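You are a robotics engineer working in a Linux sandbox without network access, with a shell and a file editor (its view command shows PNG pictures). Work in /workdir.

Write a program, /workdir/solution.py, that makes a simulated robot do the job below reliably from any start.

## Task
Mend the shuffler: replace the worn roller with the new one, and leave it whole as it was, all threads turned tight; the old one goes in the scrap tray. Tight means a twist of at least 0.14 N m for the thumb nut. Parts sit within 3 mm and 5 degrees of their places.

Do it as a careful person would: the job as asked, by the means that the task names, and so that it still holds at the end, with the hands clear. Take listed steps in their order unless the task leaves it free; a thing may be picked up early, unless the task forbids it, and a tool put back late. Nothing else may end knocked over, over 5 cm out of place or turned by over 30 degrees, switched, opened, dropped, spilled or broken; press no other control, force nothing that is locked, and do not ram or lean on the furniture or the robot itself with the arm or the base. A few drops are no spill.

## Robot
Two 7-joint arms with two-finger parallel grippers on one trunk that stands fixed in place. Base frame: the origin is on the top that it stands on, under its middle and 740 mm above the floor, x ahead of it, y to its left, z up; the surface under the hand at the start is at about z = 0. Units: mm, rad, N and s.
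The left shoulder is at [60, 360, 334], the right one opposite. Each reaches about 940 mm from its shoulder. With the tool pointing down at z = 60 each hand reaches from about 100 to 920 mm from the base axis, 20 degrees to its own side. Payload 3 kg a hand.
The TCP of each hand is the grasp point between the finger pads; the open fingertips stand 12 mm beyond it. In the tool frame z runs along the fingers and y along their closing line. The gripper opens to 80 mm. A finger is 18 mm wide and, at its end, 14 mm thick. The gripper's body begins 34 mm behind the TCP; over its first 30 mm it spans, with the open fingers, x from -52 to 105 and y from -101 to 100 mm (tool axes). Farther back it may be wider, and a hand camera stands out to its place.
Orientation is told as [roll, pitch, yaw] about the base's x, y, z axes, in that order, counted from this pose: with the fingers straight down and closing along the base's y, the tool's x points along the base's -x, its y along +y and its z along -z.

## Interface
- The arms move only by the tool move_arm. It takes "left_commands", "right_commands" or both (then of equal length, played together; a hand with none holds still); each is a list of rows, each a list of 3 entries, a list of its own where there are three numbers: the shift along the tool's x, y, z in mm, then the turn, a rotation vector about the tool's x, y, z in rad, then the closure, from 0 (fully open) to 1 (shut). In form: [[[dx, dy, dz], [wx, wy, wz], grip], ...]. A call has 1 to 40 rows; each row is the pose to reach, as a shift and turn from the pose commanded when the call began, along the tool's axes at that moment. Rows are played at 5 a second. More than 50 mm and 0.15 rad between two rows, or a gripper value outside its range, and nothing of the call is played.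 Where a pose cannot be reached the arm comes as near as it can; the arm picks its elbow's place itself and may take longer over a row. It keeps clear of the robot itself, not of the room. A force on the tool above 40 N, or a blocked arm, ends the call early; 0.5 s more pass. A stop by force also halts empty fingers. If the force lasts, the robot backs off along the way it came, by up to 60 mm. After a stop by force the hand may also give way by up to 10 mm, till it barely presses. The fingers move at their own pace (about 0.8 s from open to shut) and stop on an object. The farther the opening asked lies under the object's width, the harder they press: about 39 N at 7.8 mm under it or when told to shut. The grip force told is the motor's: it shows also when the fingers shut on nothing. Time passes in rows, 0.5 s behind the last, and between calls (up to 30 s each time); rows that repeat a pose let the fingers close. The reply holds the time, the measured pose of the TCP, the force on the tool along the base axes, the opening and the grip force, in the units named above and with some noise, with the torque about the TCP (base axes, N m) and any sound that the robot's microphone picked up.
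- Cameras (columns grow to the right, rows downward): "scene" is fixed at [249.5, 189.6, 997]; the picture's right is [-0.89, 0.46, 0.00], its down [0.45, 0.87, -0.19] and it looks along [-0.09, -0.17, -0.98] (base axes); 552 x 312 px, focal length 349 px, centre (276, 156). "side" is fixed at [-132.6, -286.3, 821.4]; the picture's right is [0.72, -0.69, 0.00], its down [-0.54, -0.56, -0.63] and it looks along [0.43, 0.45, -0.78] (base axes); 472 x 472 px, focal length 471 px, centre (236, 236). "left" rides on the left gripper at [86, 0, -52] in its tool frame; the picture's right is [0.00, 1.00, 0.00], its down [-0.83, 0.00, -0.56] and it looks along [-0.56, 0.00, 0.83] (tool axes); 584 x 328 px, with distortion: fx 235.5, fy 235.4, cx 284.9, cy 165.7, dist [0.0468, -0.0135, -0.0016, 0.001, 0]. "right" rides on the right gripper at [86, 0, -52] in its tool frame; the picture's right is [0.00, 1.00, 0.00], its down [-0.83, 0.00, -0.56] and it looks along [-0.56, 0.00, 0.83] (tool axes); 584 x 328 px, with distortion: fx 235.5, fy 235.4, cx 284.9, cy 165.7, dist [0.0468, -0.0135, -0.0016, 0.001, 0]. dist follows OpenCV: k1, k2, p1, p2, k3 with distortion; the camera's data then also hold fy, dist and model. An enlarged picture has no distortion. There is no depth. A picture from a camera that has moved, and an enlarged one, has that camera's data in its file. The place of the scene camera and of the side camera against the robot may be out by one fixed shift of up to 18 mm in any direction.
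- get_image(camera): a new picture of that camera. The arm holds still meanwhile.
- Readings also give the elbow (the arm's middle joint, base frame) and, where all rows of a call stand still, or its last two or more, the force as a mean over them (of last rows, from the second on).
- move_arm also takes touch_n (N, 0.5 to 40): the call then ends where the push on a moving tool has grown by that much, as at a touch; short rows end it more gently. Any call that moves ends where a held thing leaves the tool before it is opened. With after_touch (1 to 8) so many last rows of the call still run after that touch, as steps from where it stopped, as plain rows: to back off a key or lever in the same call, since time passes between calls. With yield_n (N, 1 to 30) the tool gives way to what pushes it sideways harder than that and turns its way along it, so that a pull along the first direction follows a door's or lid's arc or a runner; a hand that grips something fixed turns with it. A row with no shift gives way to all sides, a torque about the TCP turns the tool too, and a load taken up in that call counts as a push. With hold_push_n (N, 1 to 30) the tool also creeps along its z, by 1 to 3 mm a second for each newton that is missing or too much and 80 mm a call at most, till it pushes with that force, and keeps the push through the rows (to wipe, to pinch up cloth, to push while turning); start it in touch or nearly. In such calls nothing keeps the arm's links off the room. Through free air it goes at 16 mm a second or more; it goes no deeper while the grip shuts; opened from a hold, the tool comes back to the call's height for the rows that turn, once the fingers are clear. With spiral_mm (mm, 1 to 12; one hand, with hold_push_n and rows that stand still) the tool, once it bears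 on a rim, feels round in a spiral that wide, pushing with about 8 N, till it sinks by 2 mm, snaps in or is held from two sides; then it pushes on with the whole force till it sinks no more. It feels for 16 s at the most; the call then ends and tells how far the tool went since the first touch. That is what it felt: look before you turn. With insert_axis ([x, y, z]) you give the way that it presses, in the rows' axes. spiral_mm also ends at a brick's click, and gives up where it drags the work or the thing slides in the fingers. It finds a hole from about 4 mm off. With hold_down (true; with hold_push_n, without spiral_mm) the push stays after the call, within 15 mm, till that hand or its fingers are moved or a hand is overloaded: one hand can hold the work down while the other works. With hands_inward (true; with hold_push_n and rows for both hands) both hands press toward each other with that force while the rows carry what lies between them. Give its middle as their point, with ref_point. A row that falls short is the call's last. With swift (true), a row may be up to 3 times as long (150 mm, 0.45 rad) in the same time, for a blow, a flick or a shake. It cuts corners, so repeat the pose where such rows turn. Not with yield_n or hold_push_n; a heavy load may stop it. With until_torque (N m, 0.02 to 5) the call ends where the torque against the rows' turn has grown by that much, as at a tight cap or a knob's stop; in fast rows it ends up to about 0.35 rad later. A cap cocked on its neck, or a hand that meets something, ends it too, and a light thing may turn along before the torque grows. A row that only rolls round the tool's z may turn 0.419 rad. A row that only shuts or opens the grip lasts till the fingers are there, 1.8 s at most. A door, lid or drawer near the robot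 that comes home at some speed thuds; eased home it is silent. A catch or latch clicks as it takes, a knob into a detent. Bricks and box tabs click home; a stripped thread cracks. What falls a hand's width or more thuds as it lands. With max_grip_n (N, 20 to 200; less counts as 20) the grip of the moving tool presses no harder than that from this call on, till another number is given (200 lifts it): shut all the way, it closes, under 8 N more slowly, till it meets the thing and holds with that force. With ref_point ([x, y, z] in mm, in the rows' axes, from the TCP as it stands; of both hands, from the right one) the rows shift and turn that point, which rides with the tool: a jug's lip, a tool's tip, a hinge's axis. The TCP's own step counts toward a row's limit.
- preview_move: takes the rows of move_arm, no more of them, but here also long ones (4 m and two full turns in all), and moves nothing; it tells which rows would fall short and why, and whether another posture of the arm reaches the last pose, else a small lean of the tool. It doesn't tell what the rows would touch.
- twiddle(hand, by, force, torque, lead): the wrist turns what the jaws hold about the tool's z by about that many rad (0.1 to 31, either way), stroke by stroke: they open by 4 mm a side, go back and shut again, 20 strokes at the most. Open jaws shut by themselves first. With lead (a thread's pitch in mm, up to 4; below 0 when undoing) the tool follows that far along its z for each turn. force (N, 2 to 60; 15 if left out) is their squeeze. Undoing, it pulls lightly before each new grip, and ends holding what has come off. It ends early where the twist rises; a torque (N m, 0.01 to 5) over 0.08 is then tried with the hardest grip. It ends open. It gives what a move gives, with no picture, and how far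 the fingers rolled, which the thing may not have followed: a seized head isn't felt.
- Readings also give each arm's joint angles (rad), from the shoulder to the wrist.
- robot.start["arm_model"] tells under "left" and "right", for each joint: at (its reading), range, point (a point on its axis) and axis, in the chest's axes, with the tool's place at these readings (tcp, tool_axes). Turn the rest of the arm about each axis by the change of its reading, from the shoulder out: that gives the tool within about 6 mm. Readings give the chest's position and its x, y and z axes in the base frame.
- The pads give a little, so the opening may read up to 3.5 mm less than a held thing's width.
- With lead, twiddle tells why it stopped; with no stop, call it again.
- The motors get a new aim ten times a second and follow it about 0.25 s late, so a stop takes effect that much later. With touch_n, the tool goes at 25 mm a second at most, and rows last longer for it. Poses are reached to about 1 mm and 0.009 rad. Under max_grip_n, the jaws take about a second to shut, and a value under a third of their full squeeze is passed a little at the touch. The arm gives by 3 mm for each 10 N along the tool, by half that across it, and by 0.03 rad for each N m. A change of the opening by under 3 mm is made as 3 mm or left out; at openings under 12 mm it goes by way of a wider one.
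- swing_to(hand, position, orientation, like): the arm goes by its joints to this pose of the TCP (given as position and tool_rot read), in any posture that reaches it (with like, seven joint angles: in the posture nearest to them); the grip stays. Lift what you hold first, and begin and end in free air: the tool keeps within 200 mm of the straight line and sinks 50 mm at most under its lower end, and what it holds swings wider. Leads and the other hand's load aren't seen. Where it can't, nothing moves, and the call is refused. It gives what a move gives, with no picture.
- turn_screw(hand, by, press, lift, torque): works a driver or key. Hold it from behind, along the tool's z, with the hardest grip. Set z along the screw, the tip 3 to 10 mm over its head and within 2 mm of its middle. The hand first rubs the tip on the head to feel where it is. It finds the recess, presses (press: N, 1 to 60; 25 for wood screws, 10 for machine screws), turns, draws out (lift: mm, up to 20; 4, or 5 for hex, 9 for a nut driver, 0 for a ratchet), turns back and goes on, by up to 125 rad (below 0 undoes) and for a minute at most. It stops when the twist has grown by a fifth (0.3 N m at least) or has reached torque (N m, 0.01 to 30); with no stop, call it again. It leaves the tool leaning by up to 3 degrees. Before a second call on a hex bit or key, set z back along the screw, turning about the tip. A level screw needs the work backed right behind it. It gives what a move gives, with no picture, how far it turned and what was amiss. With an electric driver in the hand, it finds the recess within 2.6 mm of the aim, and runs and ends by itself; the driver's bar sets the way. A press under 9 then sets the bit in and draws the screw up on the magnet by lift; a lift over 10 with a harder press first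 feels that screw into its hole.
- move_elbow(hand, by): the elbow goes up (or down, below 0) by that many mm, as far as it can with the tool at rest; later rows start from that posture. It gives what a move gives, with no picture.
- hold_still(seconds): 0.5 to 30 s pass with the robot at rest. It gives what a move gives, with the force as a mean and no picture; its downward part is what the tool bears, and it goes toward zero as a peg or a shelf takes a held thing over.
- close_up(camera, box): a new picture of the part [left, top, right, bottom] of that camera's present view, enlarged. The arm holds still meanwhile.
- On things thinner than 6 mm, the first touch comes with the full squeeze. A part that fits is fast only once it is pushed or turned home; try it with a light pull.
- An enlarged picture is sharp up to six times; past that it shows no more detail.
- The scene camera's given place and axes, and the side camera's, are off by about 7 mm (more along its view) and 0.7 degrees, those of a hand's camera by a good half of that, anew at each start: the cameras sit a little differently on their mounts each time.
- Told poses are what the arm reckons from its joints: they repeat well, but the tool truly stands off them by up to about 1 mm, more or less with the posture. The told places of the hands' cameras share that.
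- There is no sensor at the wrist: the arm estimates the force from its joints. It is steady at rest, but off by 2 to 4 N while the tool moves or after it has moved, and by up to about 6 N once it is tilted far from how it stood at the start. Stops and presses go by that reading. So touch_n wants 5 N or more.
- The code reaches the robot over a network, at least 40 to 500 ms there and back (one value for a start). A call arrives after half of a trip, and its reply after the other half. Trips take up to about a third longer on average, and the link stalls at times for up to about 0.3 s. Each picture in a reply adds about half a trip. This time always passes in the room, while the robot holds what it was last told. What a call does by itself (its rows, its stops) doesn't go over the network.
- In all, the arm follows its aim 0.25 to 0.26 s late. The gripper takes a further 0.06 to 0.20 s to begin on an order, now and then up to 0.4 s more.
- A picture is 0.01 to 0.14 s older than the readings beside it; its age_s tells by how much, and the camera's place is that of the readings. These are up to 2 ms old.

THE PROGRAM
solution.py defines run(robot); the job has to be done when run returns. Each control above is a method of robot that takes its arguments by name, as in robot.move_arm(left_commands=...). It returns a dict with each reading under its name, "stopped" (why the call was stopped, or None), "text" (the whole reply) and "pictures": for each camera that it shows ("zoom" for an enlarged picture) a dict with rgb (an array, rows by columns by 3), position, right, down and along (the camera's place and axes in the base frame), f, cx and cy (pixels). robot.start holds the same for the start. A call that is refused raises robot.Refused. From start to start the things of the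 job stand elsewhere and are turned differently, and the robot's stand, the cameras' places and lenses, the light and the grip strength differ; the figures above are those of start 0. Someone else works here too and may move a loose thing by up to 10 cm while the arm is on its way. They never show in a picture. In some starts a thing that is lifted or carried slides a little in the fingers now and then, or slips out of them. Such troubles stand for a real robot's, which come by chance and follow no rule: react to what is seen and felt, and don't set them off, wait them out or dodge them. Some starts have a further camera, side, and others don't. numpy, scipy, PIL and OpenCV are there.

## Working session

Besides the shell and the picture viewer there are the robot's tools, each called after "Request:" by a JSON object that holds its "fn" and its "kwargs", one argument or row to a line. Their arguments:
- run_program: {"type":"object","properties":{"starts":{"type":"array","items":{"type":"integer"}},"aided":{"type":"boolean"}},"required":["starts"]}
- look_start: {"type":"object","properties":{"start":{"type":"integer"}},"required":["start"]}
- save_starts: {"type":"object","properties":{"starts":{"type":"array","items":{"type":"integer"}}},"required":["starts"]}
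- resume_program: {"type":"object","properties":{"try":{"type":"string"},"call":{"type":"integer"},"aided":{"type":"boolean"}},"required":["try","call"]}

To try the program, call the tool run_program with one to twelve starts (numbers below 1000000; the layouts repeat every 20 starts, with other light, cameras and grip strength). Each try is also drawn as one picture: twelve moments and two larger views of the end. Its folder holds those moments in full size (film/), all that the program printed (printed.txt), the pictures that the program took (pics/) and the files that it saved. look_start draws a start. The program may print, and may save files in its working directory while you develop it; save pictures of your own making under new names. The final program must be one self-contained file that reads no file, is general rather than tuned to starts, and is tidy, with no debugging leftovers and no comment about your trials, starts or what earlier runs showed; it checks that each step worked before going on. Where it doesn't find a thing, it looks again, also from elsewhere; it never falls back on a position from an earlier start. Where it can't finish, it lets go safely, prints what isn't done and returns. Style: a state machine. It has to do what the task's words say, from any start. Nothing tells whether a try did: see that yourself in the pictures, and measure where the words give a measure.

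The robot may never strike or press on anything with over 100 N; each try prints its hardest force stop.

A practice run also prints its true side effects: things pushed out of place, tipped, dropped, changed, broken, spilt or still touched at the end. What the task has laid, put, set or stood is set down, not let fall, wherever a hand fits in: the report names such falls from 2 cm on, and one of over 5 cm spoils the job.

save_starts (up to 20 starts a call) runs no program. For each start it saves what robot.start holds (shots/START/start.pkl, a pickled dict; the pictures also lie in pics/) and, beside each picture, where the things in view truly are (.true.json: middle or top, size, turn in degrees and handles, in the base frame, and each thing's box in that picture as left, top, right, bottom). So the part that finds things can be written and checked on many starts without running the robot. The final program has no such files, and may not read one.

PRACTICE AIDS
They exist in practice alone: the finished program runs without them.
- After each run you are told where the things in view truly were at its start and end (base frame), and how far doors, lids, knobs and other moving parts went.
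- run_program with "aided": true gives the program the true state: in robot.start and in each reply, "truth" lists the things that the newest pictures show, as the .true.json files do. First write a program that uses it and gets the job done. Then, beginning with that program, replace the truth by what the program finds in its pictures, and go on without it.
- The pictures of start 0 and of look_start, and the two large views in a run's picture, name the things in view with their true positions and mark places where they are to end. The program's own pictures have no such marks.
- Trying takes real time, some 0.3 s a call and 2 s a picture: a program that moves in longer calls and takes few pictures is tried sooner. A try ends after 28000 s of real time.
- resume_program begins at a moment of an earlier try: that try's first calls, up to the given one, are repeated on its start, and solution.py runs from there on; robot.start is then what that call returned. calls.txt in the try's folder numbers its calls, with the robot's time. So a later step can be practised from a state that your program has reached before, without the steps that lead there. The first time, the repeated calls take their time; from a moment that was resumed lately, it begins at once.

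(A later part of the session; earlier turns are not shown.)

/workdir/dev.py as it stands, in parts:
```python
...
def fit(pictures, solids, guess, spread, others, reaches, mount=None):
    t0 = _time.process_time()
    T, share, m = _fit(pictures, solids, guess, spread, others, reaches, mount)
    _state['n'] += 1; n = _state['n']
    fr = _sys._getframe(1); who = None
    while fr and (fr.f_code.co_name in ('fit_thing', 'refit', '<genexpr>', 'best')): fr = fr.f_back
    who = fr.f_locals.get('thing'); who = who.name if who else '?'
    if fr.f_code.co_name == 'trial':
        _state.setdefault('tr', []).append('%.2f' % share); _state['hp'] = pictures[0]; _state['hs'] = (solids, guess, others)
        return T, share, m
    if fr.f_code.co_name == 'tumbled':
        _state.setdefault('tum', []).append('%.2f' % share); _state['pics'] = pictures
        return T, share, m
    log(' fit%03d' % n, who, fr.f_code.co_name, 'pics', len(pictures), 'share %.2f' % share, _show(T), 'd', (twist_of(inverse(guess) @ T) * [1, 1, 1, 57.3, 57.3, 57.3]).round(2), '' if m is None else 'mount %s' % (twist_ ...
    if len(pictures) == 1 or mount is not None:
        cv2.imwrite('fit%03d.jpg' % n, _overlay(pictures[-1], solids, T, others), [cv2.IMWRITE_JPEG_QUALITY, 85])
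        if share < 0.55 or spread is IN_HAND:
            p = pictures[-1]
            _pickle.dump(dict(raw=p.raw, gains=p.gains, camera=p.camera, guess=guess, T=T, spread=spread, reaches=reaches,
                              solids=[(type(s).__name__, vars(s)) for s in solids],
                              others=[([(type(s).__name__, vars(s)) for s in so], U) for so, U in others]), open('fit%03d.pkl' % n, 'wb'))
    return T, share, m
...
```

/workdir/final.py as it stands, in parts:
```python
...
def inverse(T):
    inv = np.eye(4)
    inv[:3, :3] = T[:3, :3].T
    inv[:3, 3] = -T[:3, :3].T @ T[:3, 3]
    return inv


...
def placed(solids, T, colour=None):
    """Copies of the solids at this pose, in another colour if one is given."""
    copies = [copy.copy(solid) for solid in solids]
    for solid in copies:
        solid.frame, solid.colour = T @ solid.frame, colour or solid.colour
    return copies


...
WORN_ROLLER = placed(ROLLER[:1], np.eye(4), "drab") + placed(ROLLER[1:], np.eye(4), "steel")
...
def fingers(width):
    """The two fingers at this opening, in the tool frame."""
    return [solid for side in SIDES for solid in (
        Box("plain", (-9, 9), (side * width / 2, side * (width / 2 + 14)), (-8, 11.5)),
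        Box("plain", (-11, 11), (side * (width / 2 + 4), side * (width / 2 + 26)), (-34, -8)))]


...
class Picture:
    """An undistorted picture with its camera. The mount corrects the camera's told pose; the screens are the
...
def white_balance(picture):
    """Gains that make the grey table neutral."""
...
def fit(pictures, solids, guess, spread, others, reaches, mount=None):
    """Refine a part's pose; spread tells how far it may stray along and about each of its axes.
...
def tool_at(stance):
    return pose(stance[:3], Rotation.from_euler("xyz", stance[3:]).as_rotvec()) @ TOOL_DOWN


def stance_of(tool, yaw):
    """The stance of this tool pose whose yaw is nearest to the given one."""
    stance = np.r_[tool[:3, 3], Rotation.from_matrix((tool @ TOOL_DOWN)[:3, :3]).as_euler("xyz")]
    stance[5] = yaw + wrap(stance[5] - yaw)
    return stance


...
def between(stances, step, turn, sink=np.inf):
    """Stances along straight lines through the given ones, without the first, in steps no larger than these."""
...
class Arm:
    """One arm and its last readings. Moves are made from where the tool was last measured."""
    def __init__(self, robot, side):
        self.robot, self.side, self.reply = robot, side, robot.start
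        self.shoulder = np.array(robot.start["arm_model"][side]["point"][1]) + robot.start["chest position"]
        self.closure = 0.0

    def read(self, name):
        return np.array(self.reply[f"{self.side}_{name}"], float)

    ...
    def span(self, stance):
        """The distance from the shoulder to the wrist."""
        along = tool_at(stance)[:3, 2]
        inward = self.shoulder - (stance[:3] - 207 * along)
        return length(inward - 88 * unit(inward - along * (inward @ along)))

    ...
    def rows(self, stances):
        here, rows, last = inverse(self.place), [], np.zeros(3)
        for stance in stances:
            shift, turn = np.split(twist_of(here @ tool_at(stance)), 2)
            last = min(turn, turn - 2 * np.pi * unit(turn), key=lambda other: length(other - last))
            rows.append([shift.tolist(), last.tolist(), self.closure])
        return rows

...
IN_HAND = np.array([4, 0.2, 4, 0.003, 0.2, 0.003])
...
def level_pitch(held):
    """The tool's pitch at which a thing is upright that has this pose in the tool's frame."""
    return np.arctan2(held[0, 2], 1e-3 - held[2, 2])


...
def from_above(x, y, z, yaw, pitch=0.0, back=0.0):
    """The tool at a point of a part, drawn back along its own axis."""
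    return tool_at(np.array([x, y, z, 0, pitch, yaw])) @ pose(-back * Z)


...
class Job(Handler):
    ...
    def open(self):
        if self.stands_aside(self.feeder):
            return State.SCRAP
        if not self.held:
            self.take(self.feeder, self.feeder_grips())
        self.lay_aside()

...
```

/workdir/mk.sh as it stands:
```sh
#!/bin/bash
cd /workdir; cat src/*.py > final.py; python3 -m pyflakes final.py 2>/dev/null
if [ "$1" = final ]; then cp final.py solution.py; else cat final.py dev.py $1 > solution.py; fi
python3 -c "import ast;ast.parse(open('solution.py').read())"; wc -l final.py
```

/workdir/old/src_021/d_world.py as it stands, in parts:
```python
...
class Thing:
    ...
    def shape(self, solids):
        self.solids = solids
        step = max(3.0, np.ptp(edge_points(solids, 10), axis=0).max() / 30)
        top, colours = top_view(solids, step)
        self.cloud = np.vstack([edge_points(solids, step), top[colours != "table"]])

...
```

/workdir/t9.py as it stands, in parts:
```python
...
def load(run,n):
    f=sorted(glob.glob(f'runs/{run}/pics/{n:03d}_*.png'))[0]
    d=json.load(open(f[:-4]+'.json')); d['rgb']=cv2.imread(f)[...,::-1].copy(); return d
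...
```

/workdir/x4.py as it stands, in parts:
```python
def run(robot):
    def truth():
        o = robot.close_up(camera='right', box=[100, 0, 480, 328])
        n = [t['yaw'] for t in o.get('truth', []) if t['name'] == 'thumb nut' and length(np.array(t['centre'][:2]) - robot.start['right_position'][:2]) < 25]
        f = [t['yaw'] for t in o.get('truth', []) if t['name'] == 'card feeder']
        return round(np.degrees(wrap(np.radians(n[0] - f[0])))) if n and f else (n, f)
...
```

Request:
{"fn": "run_program", "kwargs": {
  "starts": [1020,1021,1022,1023,1024,1025,1026,1027,1028,1029]
}}

```text
start 1020: the program ran to its end; ended at 1398 s after 451 calls; force stops 0; side effects: none; picture: runs/047_start1020/film.png
truly, at the start (base frame, mm): card shuffler middle [313.0, 132.0, 46.0], turned -84.0 degrees; card feeder middle [308.0, 178.0, 90.0], turned -84.0 degrees; feed roller middle [305.0, 203.0, 69.0], turned -84.0 degrees; new roller middle [296.0, 302.0, 19.0], turned -112.0 degrees; thumb nut middle [250.0, 172.0, 91.0], turned -84.0 degrees; thumb nut middle [365.0, 185.0, 91.0], turned -84.0 degrees; worn roller middle [310.0, 153.0, 69.0], turned -84.0 degrees; scrap tray top [205.0, -150.0, 4.0], turned -90.0 degrees; leaflet middle [560.0, 22.0, 133.0], turned -90.0 degrees; roller rest middle [296.0, 302.0, 11.0], turned -112.0 degrees; scrap tray middle [205.0, -150.0, 13.0], turned -90.0 degrees
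truly, at the end (base frame, mm): card shuffler middle [311.0, 129.0, 46.0], turned -82.0 degrees; card feeder middle [305.0, 175.0, 90.0], turned -83.0 degrees; feed roller middle [301.0, 200.0, 69.0], turned -82.0 degrees; new roller middle [307.0, 151.0, 69.0], turned -82.0 degrees; thumb nut middle [247.0, 168.0, 91.0], turned -175.0 degrees; thumb nut middle [362.0, 184.0, 91.0], turned -63.0 degrees; worn roller middle [202.0, -134.0, 15.0], turned -55.0 degrees; scrap tray top [205.0, -150.0, 4.0], turned -90.0 degrees; leaflet middle [560.0, 22.0, 133.0], turned -90.0 degrees; scrap tray middle [205.0, -150.0, 13.0], turned -90.0 degrees
The shuffler is mended.

start 1021: the program ran to its end; ended at 1343 s after 438 calls; force stops 0; side effects: none; picture: runs/047_start1021/film.png
truly, at the start (base frame, mm): card shuffler middle [174.0, 101.0, 46.0], turned -91.0 degrees; card feeder middle [175.0, 147.0, 90.0], turned -91.0 degrees; feed roller middle [175.0, 172.0, 69.0], turned -91.0 degrees; new roller middle [265.0, 297.0, 19.0], turned -82.0 degrees; thumb nut middle [117.0, 149.0, 91.0], turned -91.0 degrees; thumb nut middle [233.0, 147.0, 91.0], turned -91.0 degrees; worn roller middle [174.0, 122.0, 69.0], turned -91.0 degrees; scrap tray top [205.0, -200.0, 4.0], turned -90.0 degrees; leaflet middle [493.0, 184.0, 133.0], turned -76.0 degrees; roller rest middle [265.0, 298.0, 11.0], turned -82.0 degrees
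truly, at the end (base frame, mm): card shuffler middle [172.0, 98.0, 46.0], turned -91.0 degrees; card feeder middle [174.0, 144.0, 90.0], turned -91.0 degrees; feed roller middle [173.0, 169.0, 69.0], turned -91.0 degrees; new roller middle [172.0, 120.0, 69.0], turned -91.0 degrees; thumb nut middle [115.0, 146.0, 91.0], turned 179.0 degrees; thumb nut middle [231.0, 144.0, 91.0], turned 180.0 degrees; worn roller middle [201.0, -186.0, 15.0], turned 139.0 degrees; scrap tray top [205.0, -200.0, 4.0], turned -90.0 degrees; leaflet middle [493.0, 184.0, 133.0], turned -76.0 degrees; scrap tray middle [205.0, -200.0, 13.0], turned -90.0 degrees
The shuffler is mended.

start 1022: the program ran to its end; ended at 1379 s after 442 calls; force stops 0; side effects: none; picture: runs/047_start1022/film.png
truly, at the start (base frame, mm): card shuffler middle [389.0, 54.0, 46.0], turned -114.0 degrees; card feeder middle [408.0, 96.0, 90.0], turned -114.0 degrees; feed roller middle [418.0, 119.0, 69.0], turned -114.0 degrees; new roller middle [391.0, 243.0, 19.0], turned -103.0 degrees; thumb nut middle [355.0, 121.0, 91.0], turned -114.0 degrees; thumb nut middle [461.0, 73.0, 91.0], turned -114.0 degrees; worn roller middle [398.0, 73.0, 69.0], turned -114.0 degrees; scrap tray top [305.0, -200.0, 4.0], turned -90.0 degrees; leaflet middle [660.0, -31.0, 133.0], turned -90.0 degrees; roller rest middle [391.0, 244.0, 11.0], turned -103.0 degrees
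truly, at the end (base frame, mm): card shuffler middle [387.0, 54.0, 46.0], turned -113.0 degrees; card feeder middle [404.0, 97.0, 90.0], turned -113.0 degrees; feed roller middle [414.0, 120.0, 69.0], turned -113.0 degrees; new roller middle [395.0, 75.0, 69.0], turned -113.0 degrees; thumb nut middle [352.0, 120.0, 91.0], turned 160.0 degrees; thumb nut middle [458.0, 75.0, 91.0], turned -110.0 degrees; worn roller middle [303.0, -200.0, 15.0], turned 99.0 degrees; scrap tray top [305.0, -200.0, 4.0], turned -90.0 degrees; scrap tray middle [305.0, -200.0, 13.0], turned -90.0 degrees; leaflet middle [660.0, -31.0, 133.0], turned -90.0 degrees
The shuffler is mended.

start 1023: the program ran to its end; ended at 1269 s after 456 calls; force stops 0; side effects: none; picture: runs/047_start1023/film.png
truly, at the start (base frame, mm): card shuffler middle [228.0, 97.0, 46.0], turned -141.0 degrees; card feeder middle [264.0, 126.0, 90.0], turned -141.0 degrees; feed roller middle [283.0, 142.0, 69.0], turned -141.0 degrees; new roller middle [216.0, 288.0, 19.0], turned -70.0 degrees; thumb nut middle [228.0, 172.0, 91.0], turned -141.0 degrees; thumb nut middle [301.0, 82.0, 91.0], turned -141.0 degrees; worn roller middle [244.0, 111.0, 69.0], turned -141.0 degrees; scrap tray top [255.0, -200.0, 4.0], turned -90.0 degrees; leaflet middle [598.0, 137.0, 133.0], turned -92.0 degrees; roller rest middle [216.0, 289.0, 11.0], turned -70.0 degrees
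truly, at the end (base frame, mm): card shuffler middle [227.0, 94.0, 46.0], turned -142.0 degrees; card feeder middle [263.0, 123.0, 90.0], turned -142.0 degrees; feed roller middle [283.0, 138.0, 69.0], turned -142.0 degrees; new roller middle [245.0, 107.0, 69.0], turned -142.0 degrees; thumb nut middle [229.0, 169.0, 91.0], turned -131.0 degrees; thumb nut middle [299.0, 77.0, 91.0], turned 70.0 degrees; worn roller middle [255.0, -187.0, 15.0], turned -50.0 degrees; scrap tray top [255.0, -200.0, 4.0], turned -90.0 degrees; scrap tray middle [255.0, -200.0, 13.0], turned -90.0 degrees
The shuffler is mended.

start 1024: the program ran to its end; ended at 1311 s after 537 calls; force stops 0; side effects: none; picture: runs/047_start1024/film.png
truly, at the start (base frame, mm): card shuffler middle [296.0, 141.0, 46.0], turned -113.0 degrees; card feeder middle [313.0, 183.0, 90.0], turned -113.0 degrees; feed roller middle [323.0, 207.0, 69.0], turned -113.0 degrees; new roller middle [196.0, 326.0, 19.0], turned -65.0 degrees; thumb nut middle [260.0, 207.0, 91.0], turned -113.0 degrees; thumb nut middle [367.0, 162.0, 91.0], turned -113.0 degrees; worn roller middle [304.0, 161.0, 69.0], turned -113.0 degrees; scrap tray top [305.0, -100.0, 4.0], turned -90.0 degrees; leaflet middle [598.0, 173.0, 133.0], turned -99.0 degrees; roller rest middle [196.0, 327.0, 11.0], turned -65.0 degrees
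truly, at the end (base frame, mm): card shuffler middle [294.0, 140.0, 46.0], turned -112.0 degrees; card feeder middle [313.0, 182.0, 90.0], turned -113.0 degrees; feed roller middle [322.0, 206.0, 69.0], turned -112.0 degrees; new roller middle [304.0, 160.0, 69.0], turned -112.0 degrees; thumb nut middle [259.0, 206.0, 91.0], turned 69.0 degrees; thumb nut middle [366.0, 161.0, 91.0], turned -51.0 degrees; worn roller middle [306.0, -99.0, 15.0], turned -110.0 degrees; scrap tray top [305.0, -100.0, 4.0], turned -90.0 degrees; scrap tray middle [305.0, -100.0, 13.0], turned -90.0 degrees
The shuffler is mended.

start 1025: the program ran to its end; ended at 1323 s after 424 calls; force stops 0; side effects: none; picture: runs/047_start1025/film.png
truly, at the start (base frame, mm): card shuffler middle [268.0, 117.0, 46.0], turned -116.0 degrees; card feeder middle [288.0, 159.0, 90.0], turned -116.0 degrees; feed roller middle [300.0, 182.0, 69.0], turned -116.0 degrees; new roller middle [361.0, 333.0, 19.0], turned -57.0 degrees; thumb nut middle [237.0, 185.0, 91.0], turned -116.0 degrees; thumb nut middle [341.0, 134.0, 91.0], turned -116.0 degrees; worn roller middle [278.0, 137.0, 69.0], turned -116.0 degrees; scrap tray top [305.0, -150.0, 4.0], turned -90.0 degrees; leaflet middle [544.0, -20.0, 133.0], turned -84.0 degrees; roller rest middle [361.0, 334.0, 11.0], turned -57.0 degrees; scrap tray middle [305.0, -150.0, 13.0], turned -90.0 degrees
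truly, at the end (base frame, mm): card shuffler middle [267.0, 116.0, 46.0], turned -116.0 degrees; card feeder middle [288.0, 157.0, 90.0], turned -116.0 degrees; feed roller middle [299.0, 181.0, 69.0], turned -116.0 degrees; new roller middle [277.0, 136.0, 69.0], turned -116.0 degrees; thumb nut middle [236.0, 184.0, 91.0], turned -147.0 degrees; thumb nut middle [340.0, 133.0, 91.0], turned -54.0 degrees; worn roller middle [305.0, -149.0, 15.0], turned -117.0 degrees; scrap tray top [305.0, -150.0, 4.0], turned -90.0 degrees; leaflet middle [544.0, -20.0, 133.0], turned -84.0 degrees; scrap tray middle [305.0, -150.0, 13.0], turned -90.0 degrees
The shuffler is mended.

start 1026: the program ran to its end; ended at 851 s after 738 calls; force stops 0; side effects: none; picture: runs/047_start1026/film.png
truly, at the start (base frame, mm): card shuffler middle [236.0, 104.0, 46.0], turned -94.0 degrees; card feeder middle [239.0, 150.0, 90.0], turned -94.0 degrees; feed roller middle [241.0, 175.0, 69.0], turned -94.0 degrees; new roller middle [253.0, 306.0, 19.0], turned -73.0 degrees; thumb nut middle [181.0, 155.0, 91.0], turned -94.0 degrees; thumb nut middle [297.0, 146.0, 91.0], turned -94.0 degrees; worn roller middle [237.0, 125.0, 69.0], turned -94.0 degrees; scrap tray top [205.0, -200.0, 4.0], turned -90.0 degrees; leaflet middle [479.0, 87.0, 133.0], turned -94.0 degrees; roller rest middle [253.0, 306.0, 11.0], turned -73.0 degrees
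truly, at the end (base frame, mm): card shuffler middle [234.0, 102.0, 46.0], turned -93.0 degrees; card feeder middle [439.0, -321.0, 15.0], turned -84.0 degrees; feed roller middle [238.0, 174.0, 69.0], turned -93.0 degrees; new roller middle [253.0, 306.0, 19.0], turned -73.0 degrees; thumb nut middle [319.0, -79.0, 12.0], turned -89.0 degrees; thumb nut middle [379.0, -201.0, 12.0], turned -20.0 degrees; worn roller middle [203.0, -185.0, 15.0], turned -39.0 degrees; scrap tray top [205.0, -200.0, 4.0], turned -90.0 degrees; scrap tray middle [205.0, -200.0, 13.0], turned -90.0 degrees; leaflet middle [479.0, 87.0, 133.0], turned -94.0 degrees
While putting the worn roller in the scrap tray: the arm stopped on its way: the arm fell short.
While putting the worn roller in the scrap tray: there is no clear way there.
While putting the worn roller in the scrap tray: there is no clear way there.
While putting the worn roller in the scrap tray: there is no clear way there.
While putting the worn roller in the scrap tray: there is no clear way there.
While putting the worn roller in the scrap tray: there is no clear way there.
While putting the worn roller in the scrap tray: there is no clear way there.
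While putting the worn roller in the scrap tray: there is no clear way there.
While putting the worn roller in the scrap tray: there is no clear way there.
While putting the worn roller in the scrap tray: there is no clear way there.
While putting the worn roller in the scrap tray: there is no clear way there.
While putting the worn roller in the scrap tray: there is no clear way there.
While putting the worn roller in the scrap tray: there is no clear way there.
While putting the worn roller in the scrap tray: there is no clear way there.
While putting the worn roller in the scrap tray: there is no clear way there.
While putting the worn roller in the scrap tray: there is no clear way there.
Not done: putting the worn roller in the scrap tray; fitting the new roller; putting the card feeder back; screwing the thumb nuts tight; checking the work.

start 1027: the program ran to its end; ended at 1288 s after 483 calls; force stops 0; side effects: none; picture: runs/047_start1027/film.png
truly, at the start (base frame, mm): card shuffler middle [293.0, 104.0, 46.0], turned -68.0 degrees; card feeder middle [275.0, 147.0, 90.0], turned -68.0 degrees; feed roller middle [266.0, 171.0, 69.0], turned -68.0 degrees; new roller middle [107.0, 204.0, 19.0], turned -78.0 degrees; thumb nut middle [221.0, 126.0, 91.0], turned -68.0 degrees; thumb nut middle [329.0, 169.0, 91.0], turned -68.0 degrees; worn roller middle [285.0, 124.0, 69.0], turned -68.0 degrees; scrap tray top [255.0, -150.0, 4.0], turned -90.0 degrees; leaflet middle [516.0, 84.0, 133.0], turned -89.0 degrees
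truly, at the end (base frame, mm): card shuffler middle [291.0, 100.0, 46.0], turned -66.0 degrees; card feeder middle [273.0, 142.0, 90.0], turned -66.0 degrees; feed roller middle [262.0, 166.0, 69.0], turned -66.0 degrees; new roller middle [281.0, 121.0, 69.0], turned 114.0 degrees; thumb nut middle [218.0, 120.0, 91.0], turned 163.0 degrees; thumb nut middle [325.0, 167.0, 91.0], turned 134.0 degrees; worn roller middle [254.0, -133.0, 15.0], turned 93.0 degrees; scrap tray top [255.0, -150.0, 4.0], turned -90.0 degrees; leaflet middle [516.0, 84.0, 133.0], turned -89.0 degrees; scrap tray middle [255.0, -150.0, 13.0], turned -90.0 degrees
While fitting the new roller: the new roller has to be taken another way.
The shuffler is mended.

start 1028: the program ran to its end; ended at 1372 s after 431 calls; force stops 0; side effects: none; picture: runs/047_start1028/film.png
truly, at the start (base frame, mm): card shuffler middle [172.0, 52.0, 46.0], turned -80.0 degrees; card feeder middle [164.0, 97.0, 90.0], turned -80.0 degrees; feed roller middle [160.0, 122.0, 69.0], turned -80.0 degrees; new roller middle [354.0, 311.0, 19.0], turned -125.0 degrees; thumb nut middle [107.0, 88.0, 91.0], turned -80.0 degrees; thumb nut middle [221.0, 108.0, 91.0], turned -80.0 degrees; worn roller middle [169.0, 73.0, 69.0], turned -80.0 degrees; scrap tray top [392.0, 46.0, 4.0], turned -45.0 degrees; leaflet middle [616.0, 146.0, 133.0], turned -95.0 degrees; roller rest middle [354.0, 312.0, 11.0], turned -125.0 degrees; scrap tray middle [392.0, 46.0, 13.0], turned -45.0 degrees
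truly, at the end (base frame, mm): card shuffler middle [170.0, 46.0, 46.0], turned -78.0 degrees; card feeder middle [161.0, 91.0, 90.0], turned -78.0 degrees; feed roller middle [155.0, 116.0, 69.0], turned -78.0 degrees; new roller middle [165.0, 68.0, 69.0], turned -78.0 degrees; thumb nut middle [103.0, 80.0, 91.0], turned -164.0 degrees; thumb nut middle [217.0, 104.0, 91.0], turned -180.0 degrees; worn roller middle [392.0, 47.0, 15.0], turned -84.0 degrees; scrap tray top [392.0, 46.0, 4.0], turned -45.0 degrees; scrap tray middle [392.0, 46.0, 13.0], turned -45.0 degrees
The shuffler is mended.

start 1029: the program ran to its end; ended at 1347 s after 426 calls; force stops 0; side effects: none; picture: runs/047_start1029/film.png
truly, at the start (base frame, mm): card shuffler middle [388.0, 4.0, 46.0], turned -121.0 degrees; card feeder middle [412.0, 44.0, 90.0], turned -121.0 degrees; feed roller middle [425.0, 65.0, 69.0], turned -121.0 degrees; new roller middle [312.0, 256.0, 19.0], turned -83.0 degrees; thumb nut middle [363.0, 75.0, 91.0], turned -121.0 degrees; thumb nut middle [462.0, 14.0, 91.0], turned -121.0 degrees; worn roller middle [399.0, 23.0, 69.0], turned -121.0 degrees; scrap tray top [305.0, -250.0, 4.0], turned -90.0 degrees; leaflet middle [638.0, 34.0, 133.0], turned -96.0 degrees; scrap tray middle [305.0, -250.0, 13.0], turned -90.0 degrees; roller rest middle [312.0, 257.0, 11.0], turned -83.0 degrees
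truly, at the end (base frame, mm): card shuffler middle [386.0, 4.0, 46.0], turned -120.0 degrees; card feeder middle [410.0, 44.0, 90.0], turned -121.0 degrees; feed roller middle [422.0, 66.0, 69.0], turned -120.0 degrees; new roller middle [397.0, 23.0, 69.0], turned -120.0 degrees; thumb nut middle [360.0, 74.0, 91.0], turned 150.0 degrees; thumb nut middle [460.0, 15.0, 91.0], turned -88.0 degrees; worn roller middle [305.0, -231.0, 15.0], turned 116.0 degrees; scrap tray top [305.0, -250.0, 4.0], turned -90.0 degrees; scrap tray middle [305.0, -250.0, 13.0], turned -90.0 degrees; leaflet middle [638.0, 34.0, 133.0], turned -96.0 degrees
The shuffler is mended.
```

```bash
cd /workdir && grep -v preview runs/047_start1026/calls.txt | sed -n '165,260p' | tr '\n' ';'; echo; grep -c preview runs/047_start1026/calls.txt
```

```text
194 633.0 s move_arm;195 634.0 s hold_still;196 634.1 s close_up;229 646.6 s move_arm;230 647.6 s move_arm;231 648.7 s hold_still;232 648.8 s close_up;265 661.4 s move_arm;266 662.4 s move_arm;267 663.5 s hold_still;268 663.5 s close_up;301 676.8 s move_arm;302 677.8 s move_arm;303 678.9 s hold_still;304 678.9 s close_up;337 691.9 s move_arm;338 692.9 s move_arm;339 693.9 s hold_still;340 694.0 s close_up;373 707.4 s move_arm;374 708.4 s move_arm;375 709.4 s hold_still;376 709.5 s close_up;409 722.2 s move_arm;410 723.2 s move_arm;411 724.3 s hold_still;412 724.3 s close_up;445 737.5 s move_arm;446 738.5 s move_arm;447 739.5 s hold_still;448 739.6 s close_up;481 752.4 s move_arm;482 753.4 s move_arm;483 754.5 s hold_still;484 754.5 s close_up;517 767.1 s move_arm;518 768.1 s move_arm;519 769.2 s hold_still;520 769.2 s close_up;553 782.0 s move_arm;554 782.9 s move_arm;555 784.0 s hold_still;556 784.1 s close_up;589 797.1 s move_arm;590 798.1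 s move_arm;591 799.2 s hold_still;592 799.2 s close_up;625 811.1 s move_arm;626 812.1 s move_arm;627 813.1 s hold_still;628 813.2 s close_up;661 824.5 s move_arm;662 825.5 s move_arm;663 826.5 s hold_still;664 826.6 s close_up;697 837.7 s move_arm;698 838.6 s move_arm;699 839.7 s hold_still;700 839.8 s close_up;
515
```

View /workdir/runs/047_start1026/film.png

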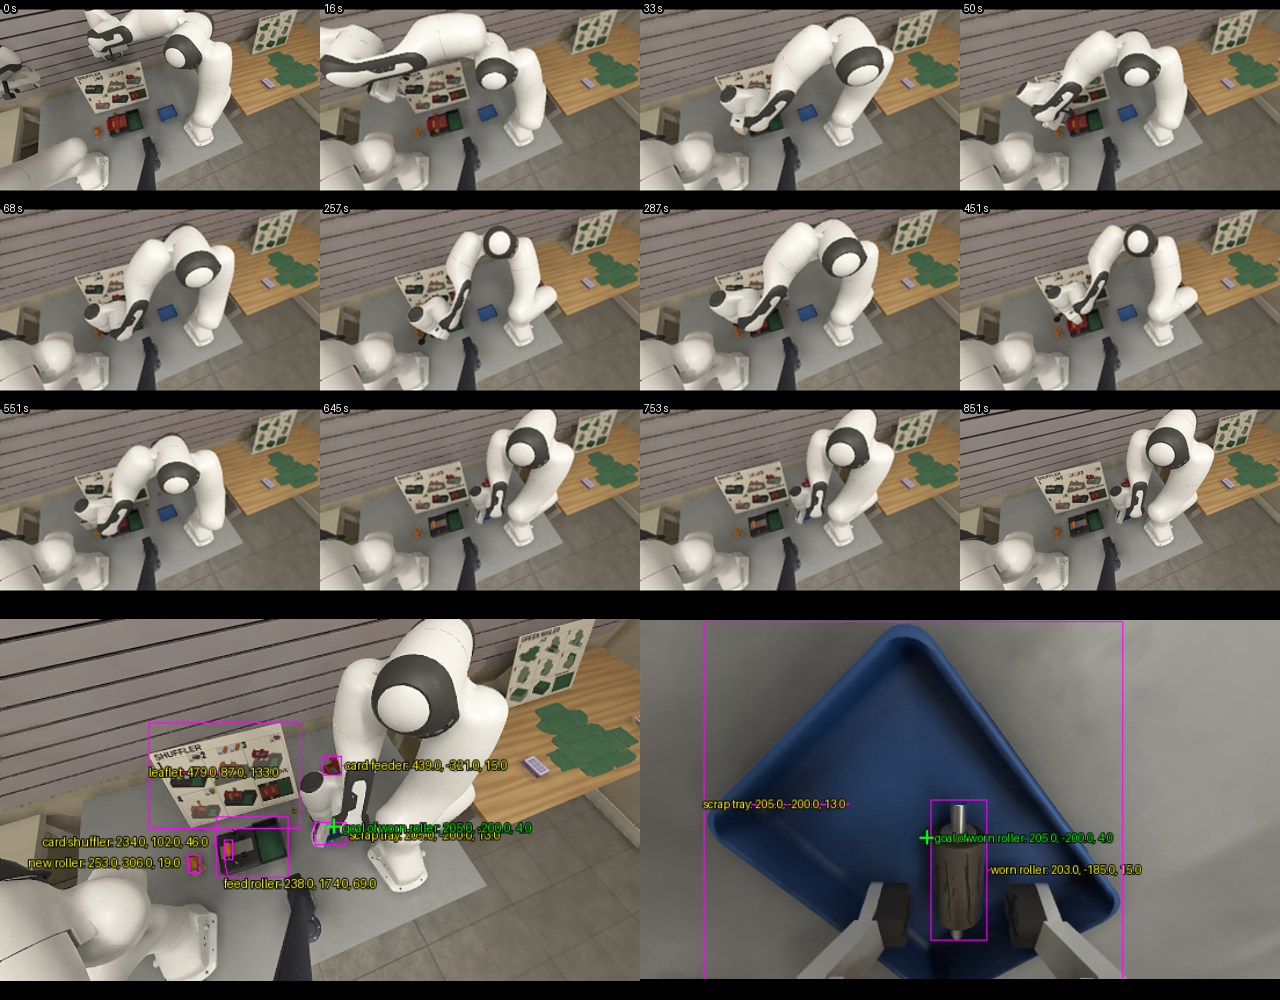

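```bash
cd /workdir && sed -n '176,200p' runs/047_start1026/calls.txt | tr '\n' ';'; cat final.py > solution.py; cat >> solution.py <<'EOF'

def run(robot):
    np.set_printoptions(precision=2, suppress=True, linewidth=200)
    a = Arm.__new__(Arm); a.robot, a.side, a.reply, a.closure = robot, "right", robot.start, 0.5
    a.shoulder = np.array([60., -360, 334])
    print(robot.start["text"].split("right_position")[1][:900])
    try:
        m = robot.start["arm_model"]["right"]; print(m["range"], m["point"][1])
    except Exception as e: print("no model", e)
    here = a.stance; print(here, a.span(here))
    for d in [(0,0,10),(0,0,30),(0,0,80),(20,20,0),(40,40,0),(40,40,30),(30,0,20),(0,30,20),(60,60,100)]:
        g = here + np.r_[d,0,0,0]
        print(d, round(a.span(g)), robot.preview_move(right_commands=a.rows(between([here,g],20,1)))["text"][:260].replace("\n"," "))
EOF
```

```text
176 608.2 s move_arm;177 609.6 s move_arm;178 610.8 s move_arm;179 612.8 s move_arm;180 613.8 s hold_still;181 613.9 s close_up;182 615.8 s preview_move;183 620.2 s move_arm;184 621.2 s hold_still;185 621.3 s close_up;186 622.7 s hold_still;187 622.8 s close_up;188 626.7 s move_arm;189 627.7 s move_arm;190 628.7 s move_arm;191 629.9 s move_arm;192 631.0 s move_arm;193 631.8 s move_arm;194 633.0 s move_arm;195 634.0 s hold_still;196 634.1 s close_up;197 634.3 s preview_move;198 634.5 s preview_move;199 634.8 s preview_move;200 635.0 s preview_move;
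```

Request:
{"fn": "resume_program", "kwargs": {
  "try": "047_start1026",
  "call": 194,
  "aided": true
}}

```text
start 1026: the program ran to its end; ended at 634 s after 9 calls; force stops 0; side effects: none; picture: runs/048_start1026/film.png
truly, at the start (base frame, mm): card shuffler middle [236.0, 104.0, 46.0], turned -94.0 degrees; card feeder middle [239.0, 150.0, 90.0], turned -94.0 degrees; feed roller middle [241.0, 175.0, 69.0], turned -94.0 degrees; new roller middle [253.0, 306.0, 19.0], turned -73.0 degrees; thumb nut middle [181.0, 155.0, 91.0], turned -94.0 degrees; thumb nut middle [297.0, 146.0, 91.0], turned -94.0 degrees; worn roller middle [237.0, 125.0, 69.0], turned -94.0 degrees; scrap tray top [205.0, -200.0, 4.0], turned -90.0 degrees; leaflet middle [479.0, 87.0, 133.0], turned -94.0 degrees; roller rest middle [253.0, 306.0, 11.0], turned -73.0 degrees
truly, at the end (base frame, mm): card shuffler middle [234.0, 102.0, 46.0], turned -93.0 degrees; card feeder middle [439.0, -321.0, 15.0], turned -84.0 degrees; feed roller middle [238.0, 174.0, 69.0], turned -93.0 degrees; new roller middle [253.0, 306.0, 19.0], turned -73.0 degrees; thumb nut middle [319.0, -79.0, 12.0], turned -89.0 degrees; thumb nut middle [379.0, -201.0, 12.0], turned -20.0 degrees; worn roller middle [203.0, -185.0, 15.0], turned -39.0 degrees; scrap tray top [205.0, -200.0, 4.0], turned -90.0 degrees; scrap tray middle [205.0, -200.0, 13.0], turned -90.0 degrees; leaflet middle [479.0, 87.0, 133.0], turned -94.0 degrees
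: [207.0, -179.6, 32.7]
right_tool_rot: [0.0, 0.208, 0.885]
right_ft_force: [0.8, -0.5, -1.0]
right_mean force: [0.84, -0.49, -1.04]
right_torque: [-0.16, -0.1, -0.14]
right_grip_width: 39.6
right_gripper_force: 0.0
right_joint angles: [0.141, 0.147, 0.557, 3.033, -0.555, 0.22, 0.37]
right_elbow: [168.0, -300.9, 636.2]
right joints allow a turn about the tool's z of: [1.745, 0.0]
chest position: [0.1, -0.2, 334.0]
chest axes: [[1.0, 0.0, 0.0], [0.0, 1.0, 0.0], [0.0, 0.0, 1.0]]
head pan, tilt: [-0.368, 1.101]
[[-2.86234, 2.86234], [-1.72788, 1.72788], [-2.86234, 2.86234], [0.10472, 3.03687], [-2.86234, 2.86234], [-0.57596, 3.12414], [-3.64774, 2.07694]] [60.0, -360.0, 0.0]
[ 207.   -179.6    32.7     0.      0.21    0.88] 205.78759534204215
(0, 0, 10) 202 right hand would fall short: row 1 (row 1: the arm would meet the robot's body; short by 10.0 mm and 0.0 rad; another posture of the arm reaches the last pose)
(0, 0, 30) 196 right hand would fall short: row 1, 2 (row 1: the arm would meet the robot's body; short by 15.0 mm and 0.0 rad; another posture of the arm reaches the last pose)
(0, 0, 80) 189 right hand would fall short: row 1, 2, 3, 4, 5 (row 1: the arm would meet the robot's body; short by 16.0 mm and 0.0 rad; another posture of the arm reaches the last pose)
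(20, 20, 0) 232 every row is in reach
(40, 40, 0) 259 every row is in reach
(40, 40, 30) 251 every row is in reach
(30, 0, 20) 218 every row is in reach
(0, 30, 20) 222 every row is in reach
(60, 60, 100) 275 every row is in reach
```

```bash
cd /workdir && ./mk.sh final
```

```text
1873 final.py
```

```bash
cd /workdir && cat final.py > solution.py; cat >> solution.py <<'EOF'

def run(robot):
    np.set_printoptions(precision=2, suppress=True, linewidth=200)
    a = Arm(robot, "right"); print(a.stance, a.span(a.stance), a.read("joint angles"))
EOF
python3 - <<'EOF'
import cv2, numpy as np, glob
fs=sorted(glob.glob('runs/047_start1026/pics/*_zoom.png'))
cu=[c for c in (l.split() for l in open('runs/047_start1026/calls.txt')) if c[-1]=='close_up']
ims=[]
for f,c in zip(fs,cu):
    if 180<int(c[0])<190:
        im=cv2.imread(f); h,w=im.shape[:2]; sc=min(480/w,360/h); im=cv2.resize(im,None,fx=sc,fy=sc,interpolation=cv2.INTER_AREA)
        o=np.zeros((360,480,3),'u1'); o[:im.shape[0],:im.shape[1]]=im; cv2.putText(o,'%s %s'%(c[0],c[1]),(2,14),0,.5,(0,255,255),1); ims.append(o)
cv2.imwrite('v/a.png',np.hstack(ims))
EOF
```

```text
(no output)
```

Request:
{"fn": "resume_program", "kwargs": {
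  "try": "047_start1026",
  "call": 184,
  "aided": true
}}

```text
start 1026: the program ran to its end; ended at 621 s after 0 calls; force stops 0; side effects: cs worn is still touched; picture: runs/049_start1026/film.png
truly, at the start (base frame, mm): card shuffler middle [236.0, 104.0, 46.0], turned -94.0 degrees; card feeder middle [239.0, 150.0, 90.0], turned -94.0 degrees; feed roller middle [241.0, 175.0, 69.0], turned -94.0 degrees; new roller middle [253.0, 306.0, 19.0], turned -73.0 degrees; thumb nut middle [181.0, 155.0, 91.0], turned -94.0 degrees; thumb nut middle [297.0, 146.0, 91.0], turned -94.0 degrees; worn roller middle [237.0, 125.0, 69.0], turned -94.0 degrees; scrap tray top [205.0, -200.0, 4.0], turned -90.0 degrees; leaflet middle [479.0, 87.0, 133.0], turned -94.0 degrees; roller rest middle [253.0, 306.0, 11.0], turned -73.0 degrees
truly, at the end (base frame, mm): card shuffler middle [234.0, 102.0, 46.0], turned -93.0 degrees; card feeder middle [439.0, -321.0, 15.0], turned -84.0 degrees; feed roller middle [238.0, 174.0, 69.0], turned -93.0 degrees; new roller middle [253.0, 306.0, 19.0], turned -73.0 degrees; thumb nut middle [319.0, -79.0, 12.0], turned -89.0 degrees; thumb nut middle [379.0, -201.0, 12.0], turned -20.0 degrees; worn roller middle [207.0, -182.0, 61.0], turned -43.0 degrees; scrap tray top [205.0, -200.0, 4.0], turned -90.0 degrees; scrap tray middle [205.0, -200.0, 13.0], turned -90.0 degrees; leaflet middle [479.0, 87.0, 133.0], turned -94.0 degrees
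[ 208.2  -179.3    65.5    -0.      0.39    0.89] 234.51050365377986 [ 0.54 -0.02  0.35  2.97  0.01  0.58 -0.01]
```

View /workdir/v/a.png

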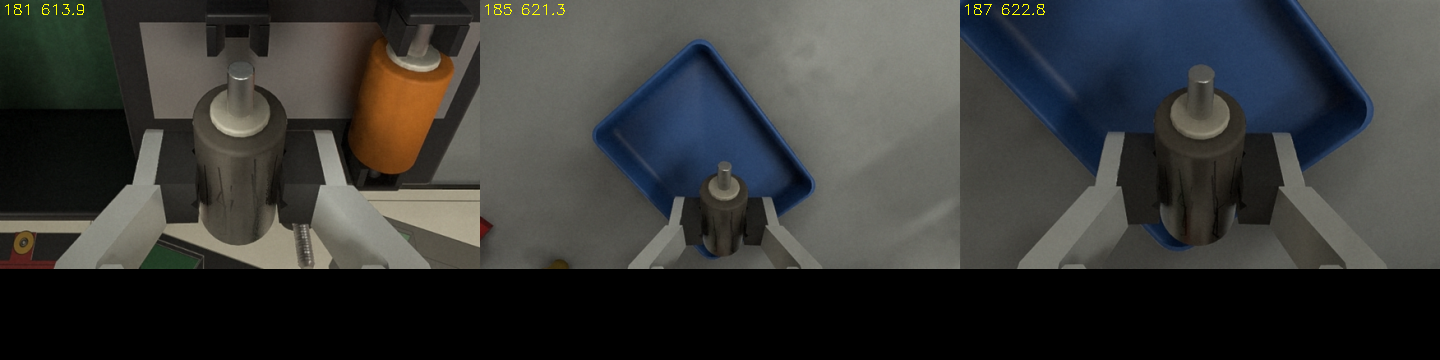

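```bash
cd /workdir && ./mk.sh final
```

```text
1873 final.py
```

```bash
cd /workdir && cat final.py > solution.py; cat >> solution.py <<'EOF'

def run(robot):
    np.set_printoptions(precision=2, suppress=True, linewidth=200)
    a = Arm(robot, "right"); print(a.stance, a.span(a.stance), a.read("joint angles"), robot.start["text"].split("chest axes")[1][-400:])
EOF
cat > t53.py <<'EOF'
import cv2, numpy as np, glob, json
from final import *
np.set_printoptions(precision=2, suppress=True, linewidth=200)
def raw(f):
    d=json.load(open(f[:-3]+'json')); d['rgb']=cv2.imread(f)[...,::-1]; return d
run='runs/047_start1026'
fs=sorted(glob.glob(run+'/pics/*_zoom.png'))
cu=[int(c[0]) for c in (l.split() for l in open(run+'/calls.txt')) if c[-1]=='close_up']
gains=white_balance(Picture(raw(fs[0]),1.0))
p=Picture(raw(fs[cu.index(187)]),gains)
tool=tool_at(np.array([208.2,-179.3,65.5,0,.39,.89])); cam=inverse(tool)@p.told
for n in (181,187):
    p=Picture(raw(fs[cu.index(n)]),gains); tool=p.told@inverse(cam); p.screens=[(fingers(20.5),tool)]
    print(n,'stance',stance_of(tool,1))
    for pitch in (0,0.2,0.45):
        local=inverse(from_above(0,0,0,np.pi/2,pitch,5))
        T,share,_=fit([p],placed(WORN_ROLLER,local),tool,IN_HAND,(),(4,2,1,1))
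        L=inverse(tool)@T@local
        print('   from pitch',pitch,'share %.2f'%share,'level pitch %.2f'%level_pitch(L),L[:3,3])
EOF
python3 t53.py
```

```text
181 stance [235.25 125.43  95.36   0.     0.01  -0.06]
   from pitch 0 share 0.35 level pitch -0.00 [1.98 0.73 3.05]
   from pitch 0.2 share 0.41 level pitch 0.07 [ 5.05  0.29 -0.75]
   from pitch 0.45 share 0.29 level pitch 0.25 [0.21 0.16 3.42]
187 stance [ 208.2  -179.3    65.5     0.      0.39    0.89]
   from pitch 0 share 0.80 level pitch -0.03 [-2.81  1.55  7.58]
   from pitch 0.2 share 0.78 level pitch -0.02 [-3.74  1.68  8.25]
   from pitch 0.45 share 0.29 level pitch 0.66 [-9.04  0.35 12.66]
```

Request:
{"fn": "resume_program", "kwargs": {
  "try": "047_start1026",
  "call": 189,
  "aided": true
}}

```text
start 1026: the program ran to its end; ended at 628 s after 0 calls; force stops 0; side effects: cs worn is still touched; picture: runs/050_start1026/film.png
truly, at the start (base frame, mm): card shuffler middle [236.0, 104.0, 46.0], turned -94.0 degrees; card feeder middle [239.0, 150.0, 90.0], turned -94.0 degrees; feed roller middle [241.0, 175.0, 69.0], turned -94.0 degrees; new roller middle [253.0, 306.0, 19.0], turned -73.0 degrees; thumb nut middle [181.0, 155.0, 91.0], turned -94.0 degrees; thumb nut middle [297.0, 146.0, 91.0], turned -94.0 degrees; worn roller middle [237.0, 125.0, 69.0], turned -94.0 degrees; scrap tray top [205.0, -200.0, 4.0], turned -90.0 degrees; leaflet middle [479.0, 87.0, 133.0], turned -94.0 degrees; roller rest middle [253.0, 306.0, 11.0], turned -73.0 degrees
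truly, at the end (base frame, mm): card shuffler middle [234.0, 102.0, 46.0], turned -93.0 degrees; card feeder middle [439.0, -321.0, 15.0], turned -84.0 degrees; feed roller middle [238.0, 174.0, 69.0], turned -93.0 degrees; new roller middle [253.0, 306.0, 19.0], turned -73.0 degrees; thumb nut middle [319.0, -79.0, 12.0], turned -89.0 degrees; thumb nut middle [379.0, -201.0, 12.0], turned -20.0 degrees; worn roller middle [205.0, -183.0, 18.0], turned -41.0 degrees; scrap tray top [205.0, -200.0, 4.0], turned -90.0 degrees; scrap tray middle [205.0, -200.0, 13.0], turned -90.0 degrees; leaflet middle [479.0, 87.0, 133.0], turned -94.0 degrees
[ 206.2  -180.8    22.5     0.      0.21    0.89] 208.7810377071158 [ 0.53  0.18  0.21  3.03 -0.44  0.15  0.29] : [[1.0, 0.0, 0.0], [0.0, 1.0, 0.0], [0.0, 0.0, 1.0]]
head pan, tilt: [-0.368, 1.101]
stopped in row 2 (right hand): the force on the tool changed by as much as was asked; the commanded pose now lies on the row's line, as far along as the tool got
```

```bash
cd /workdir && ./mk.sh final
```

```text
1873 final.py
```

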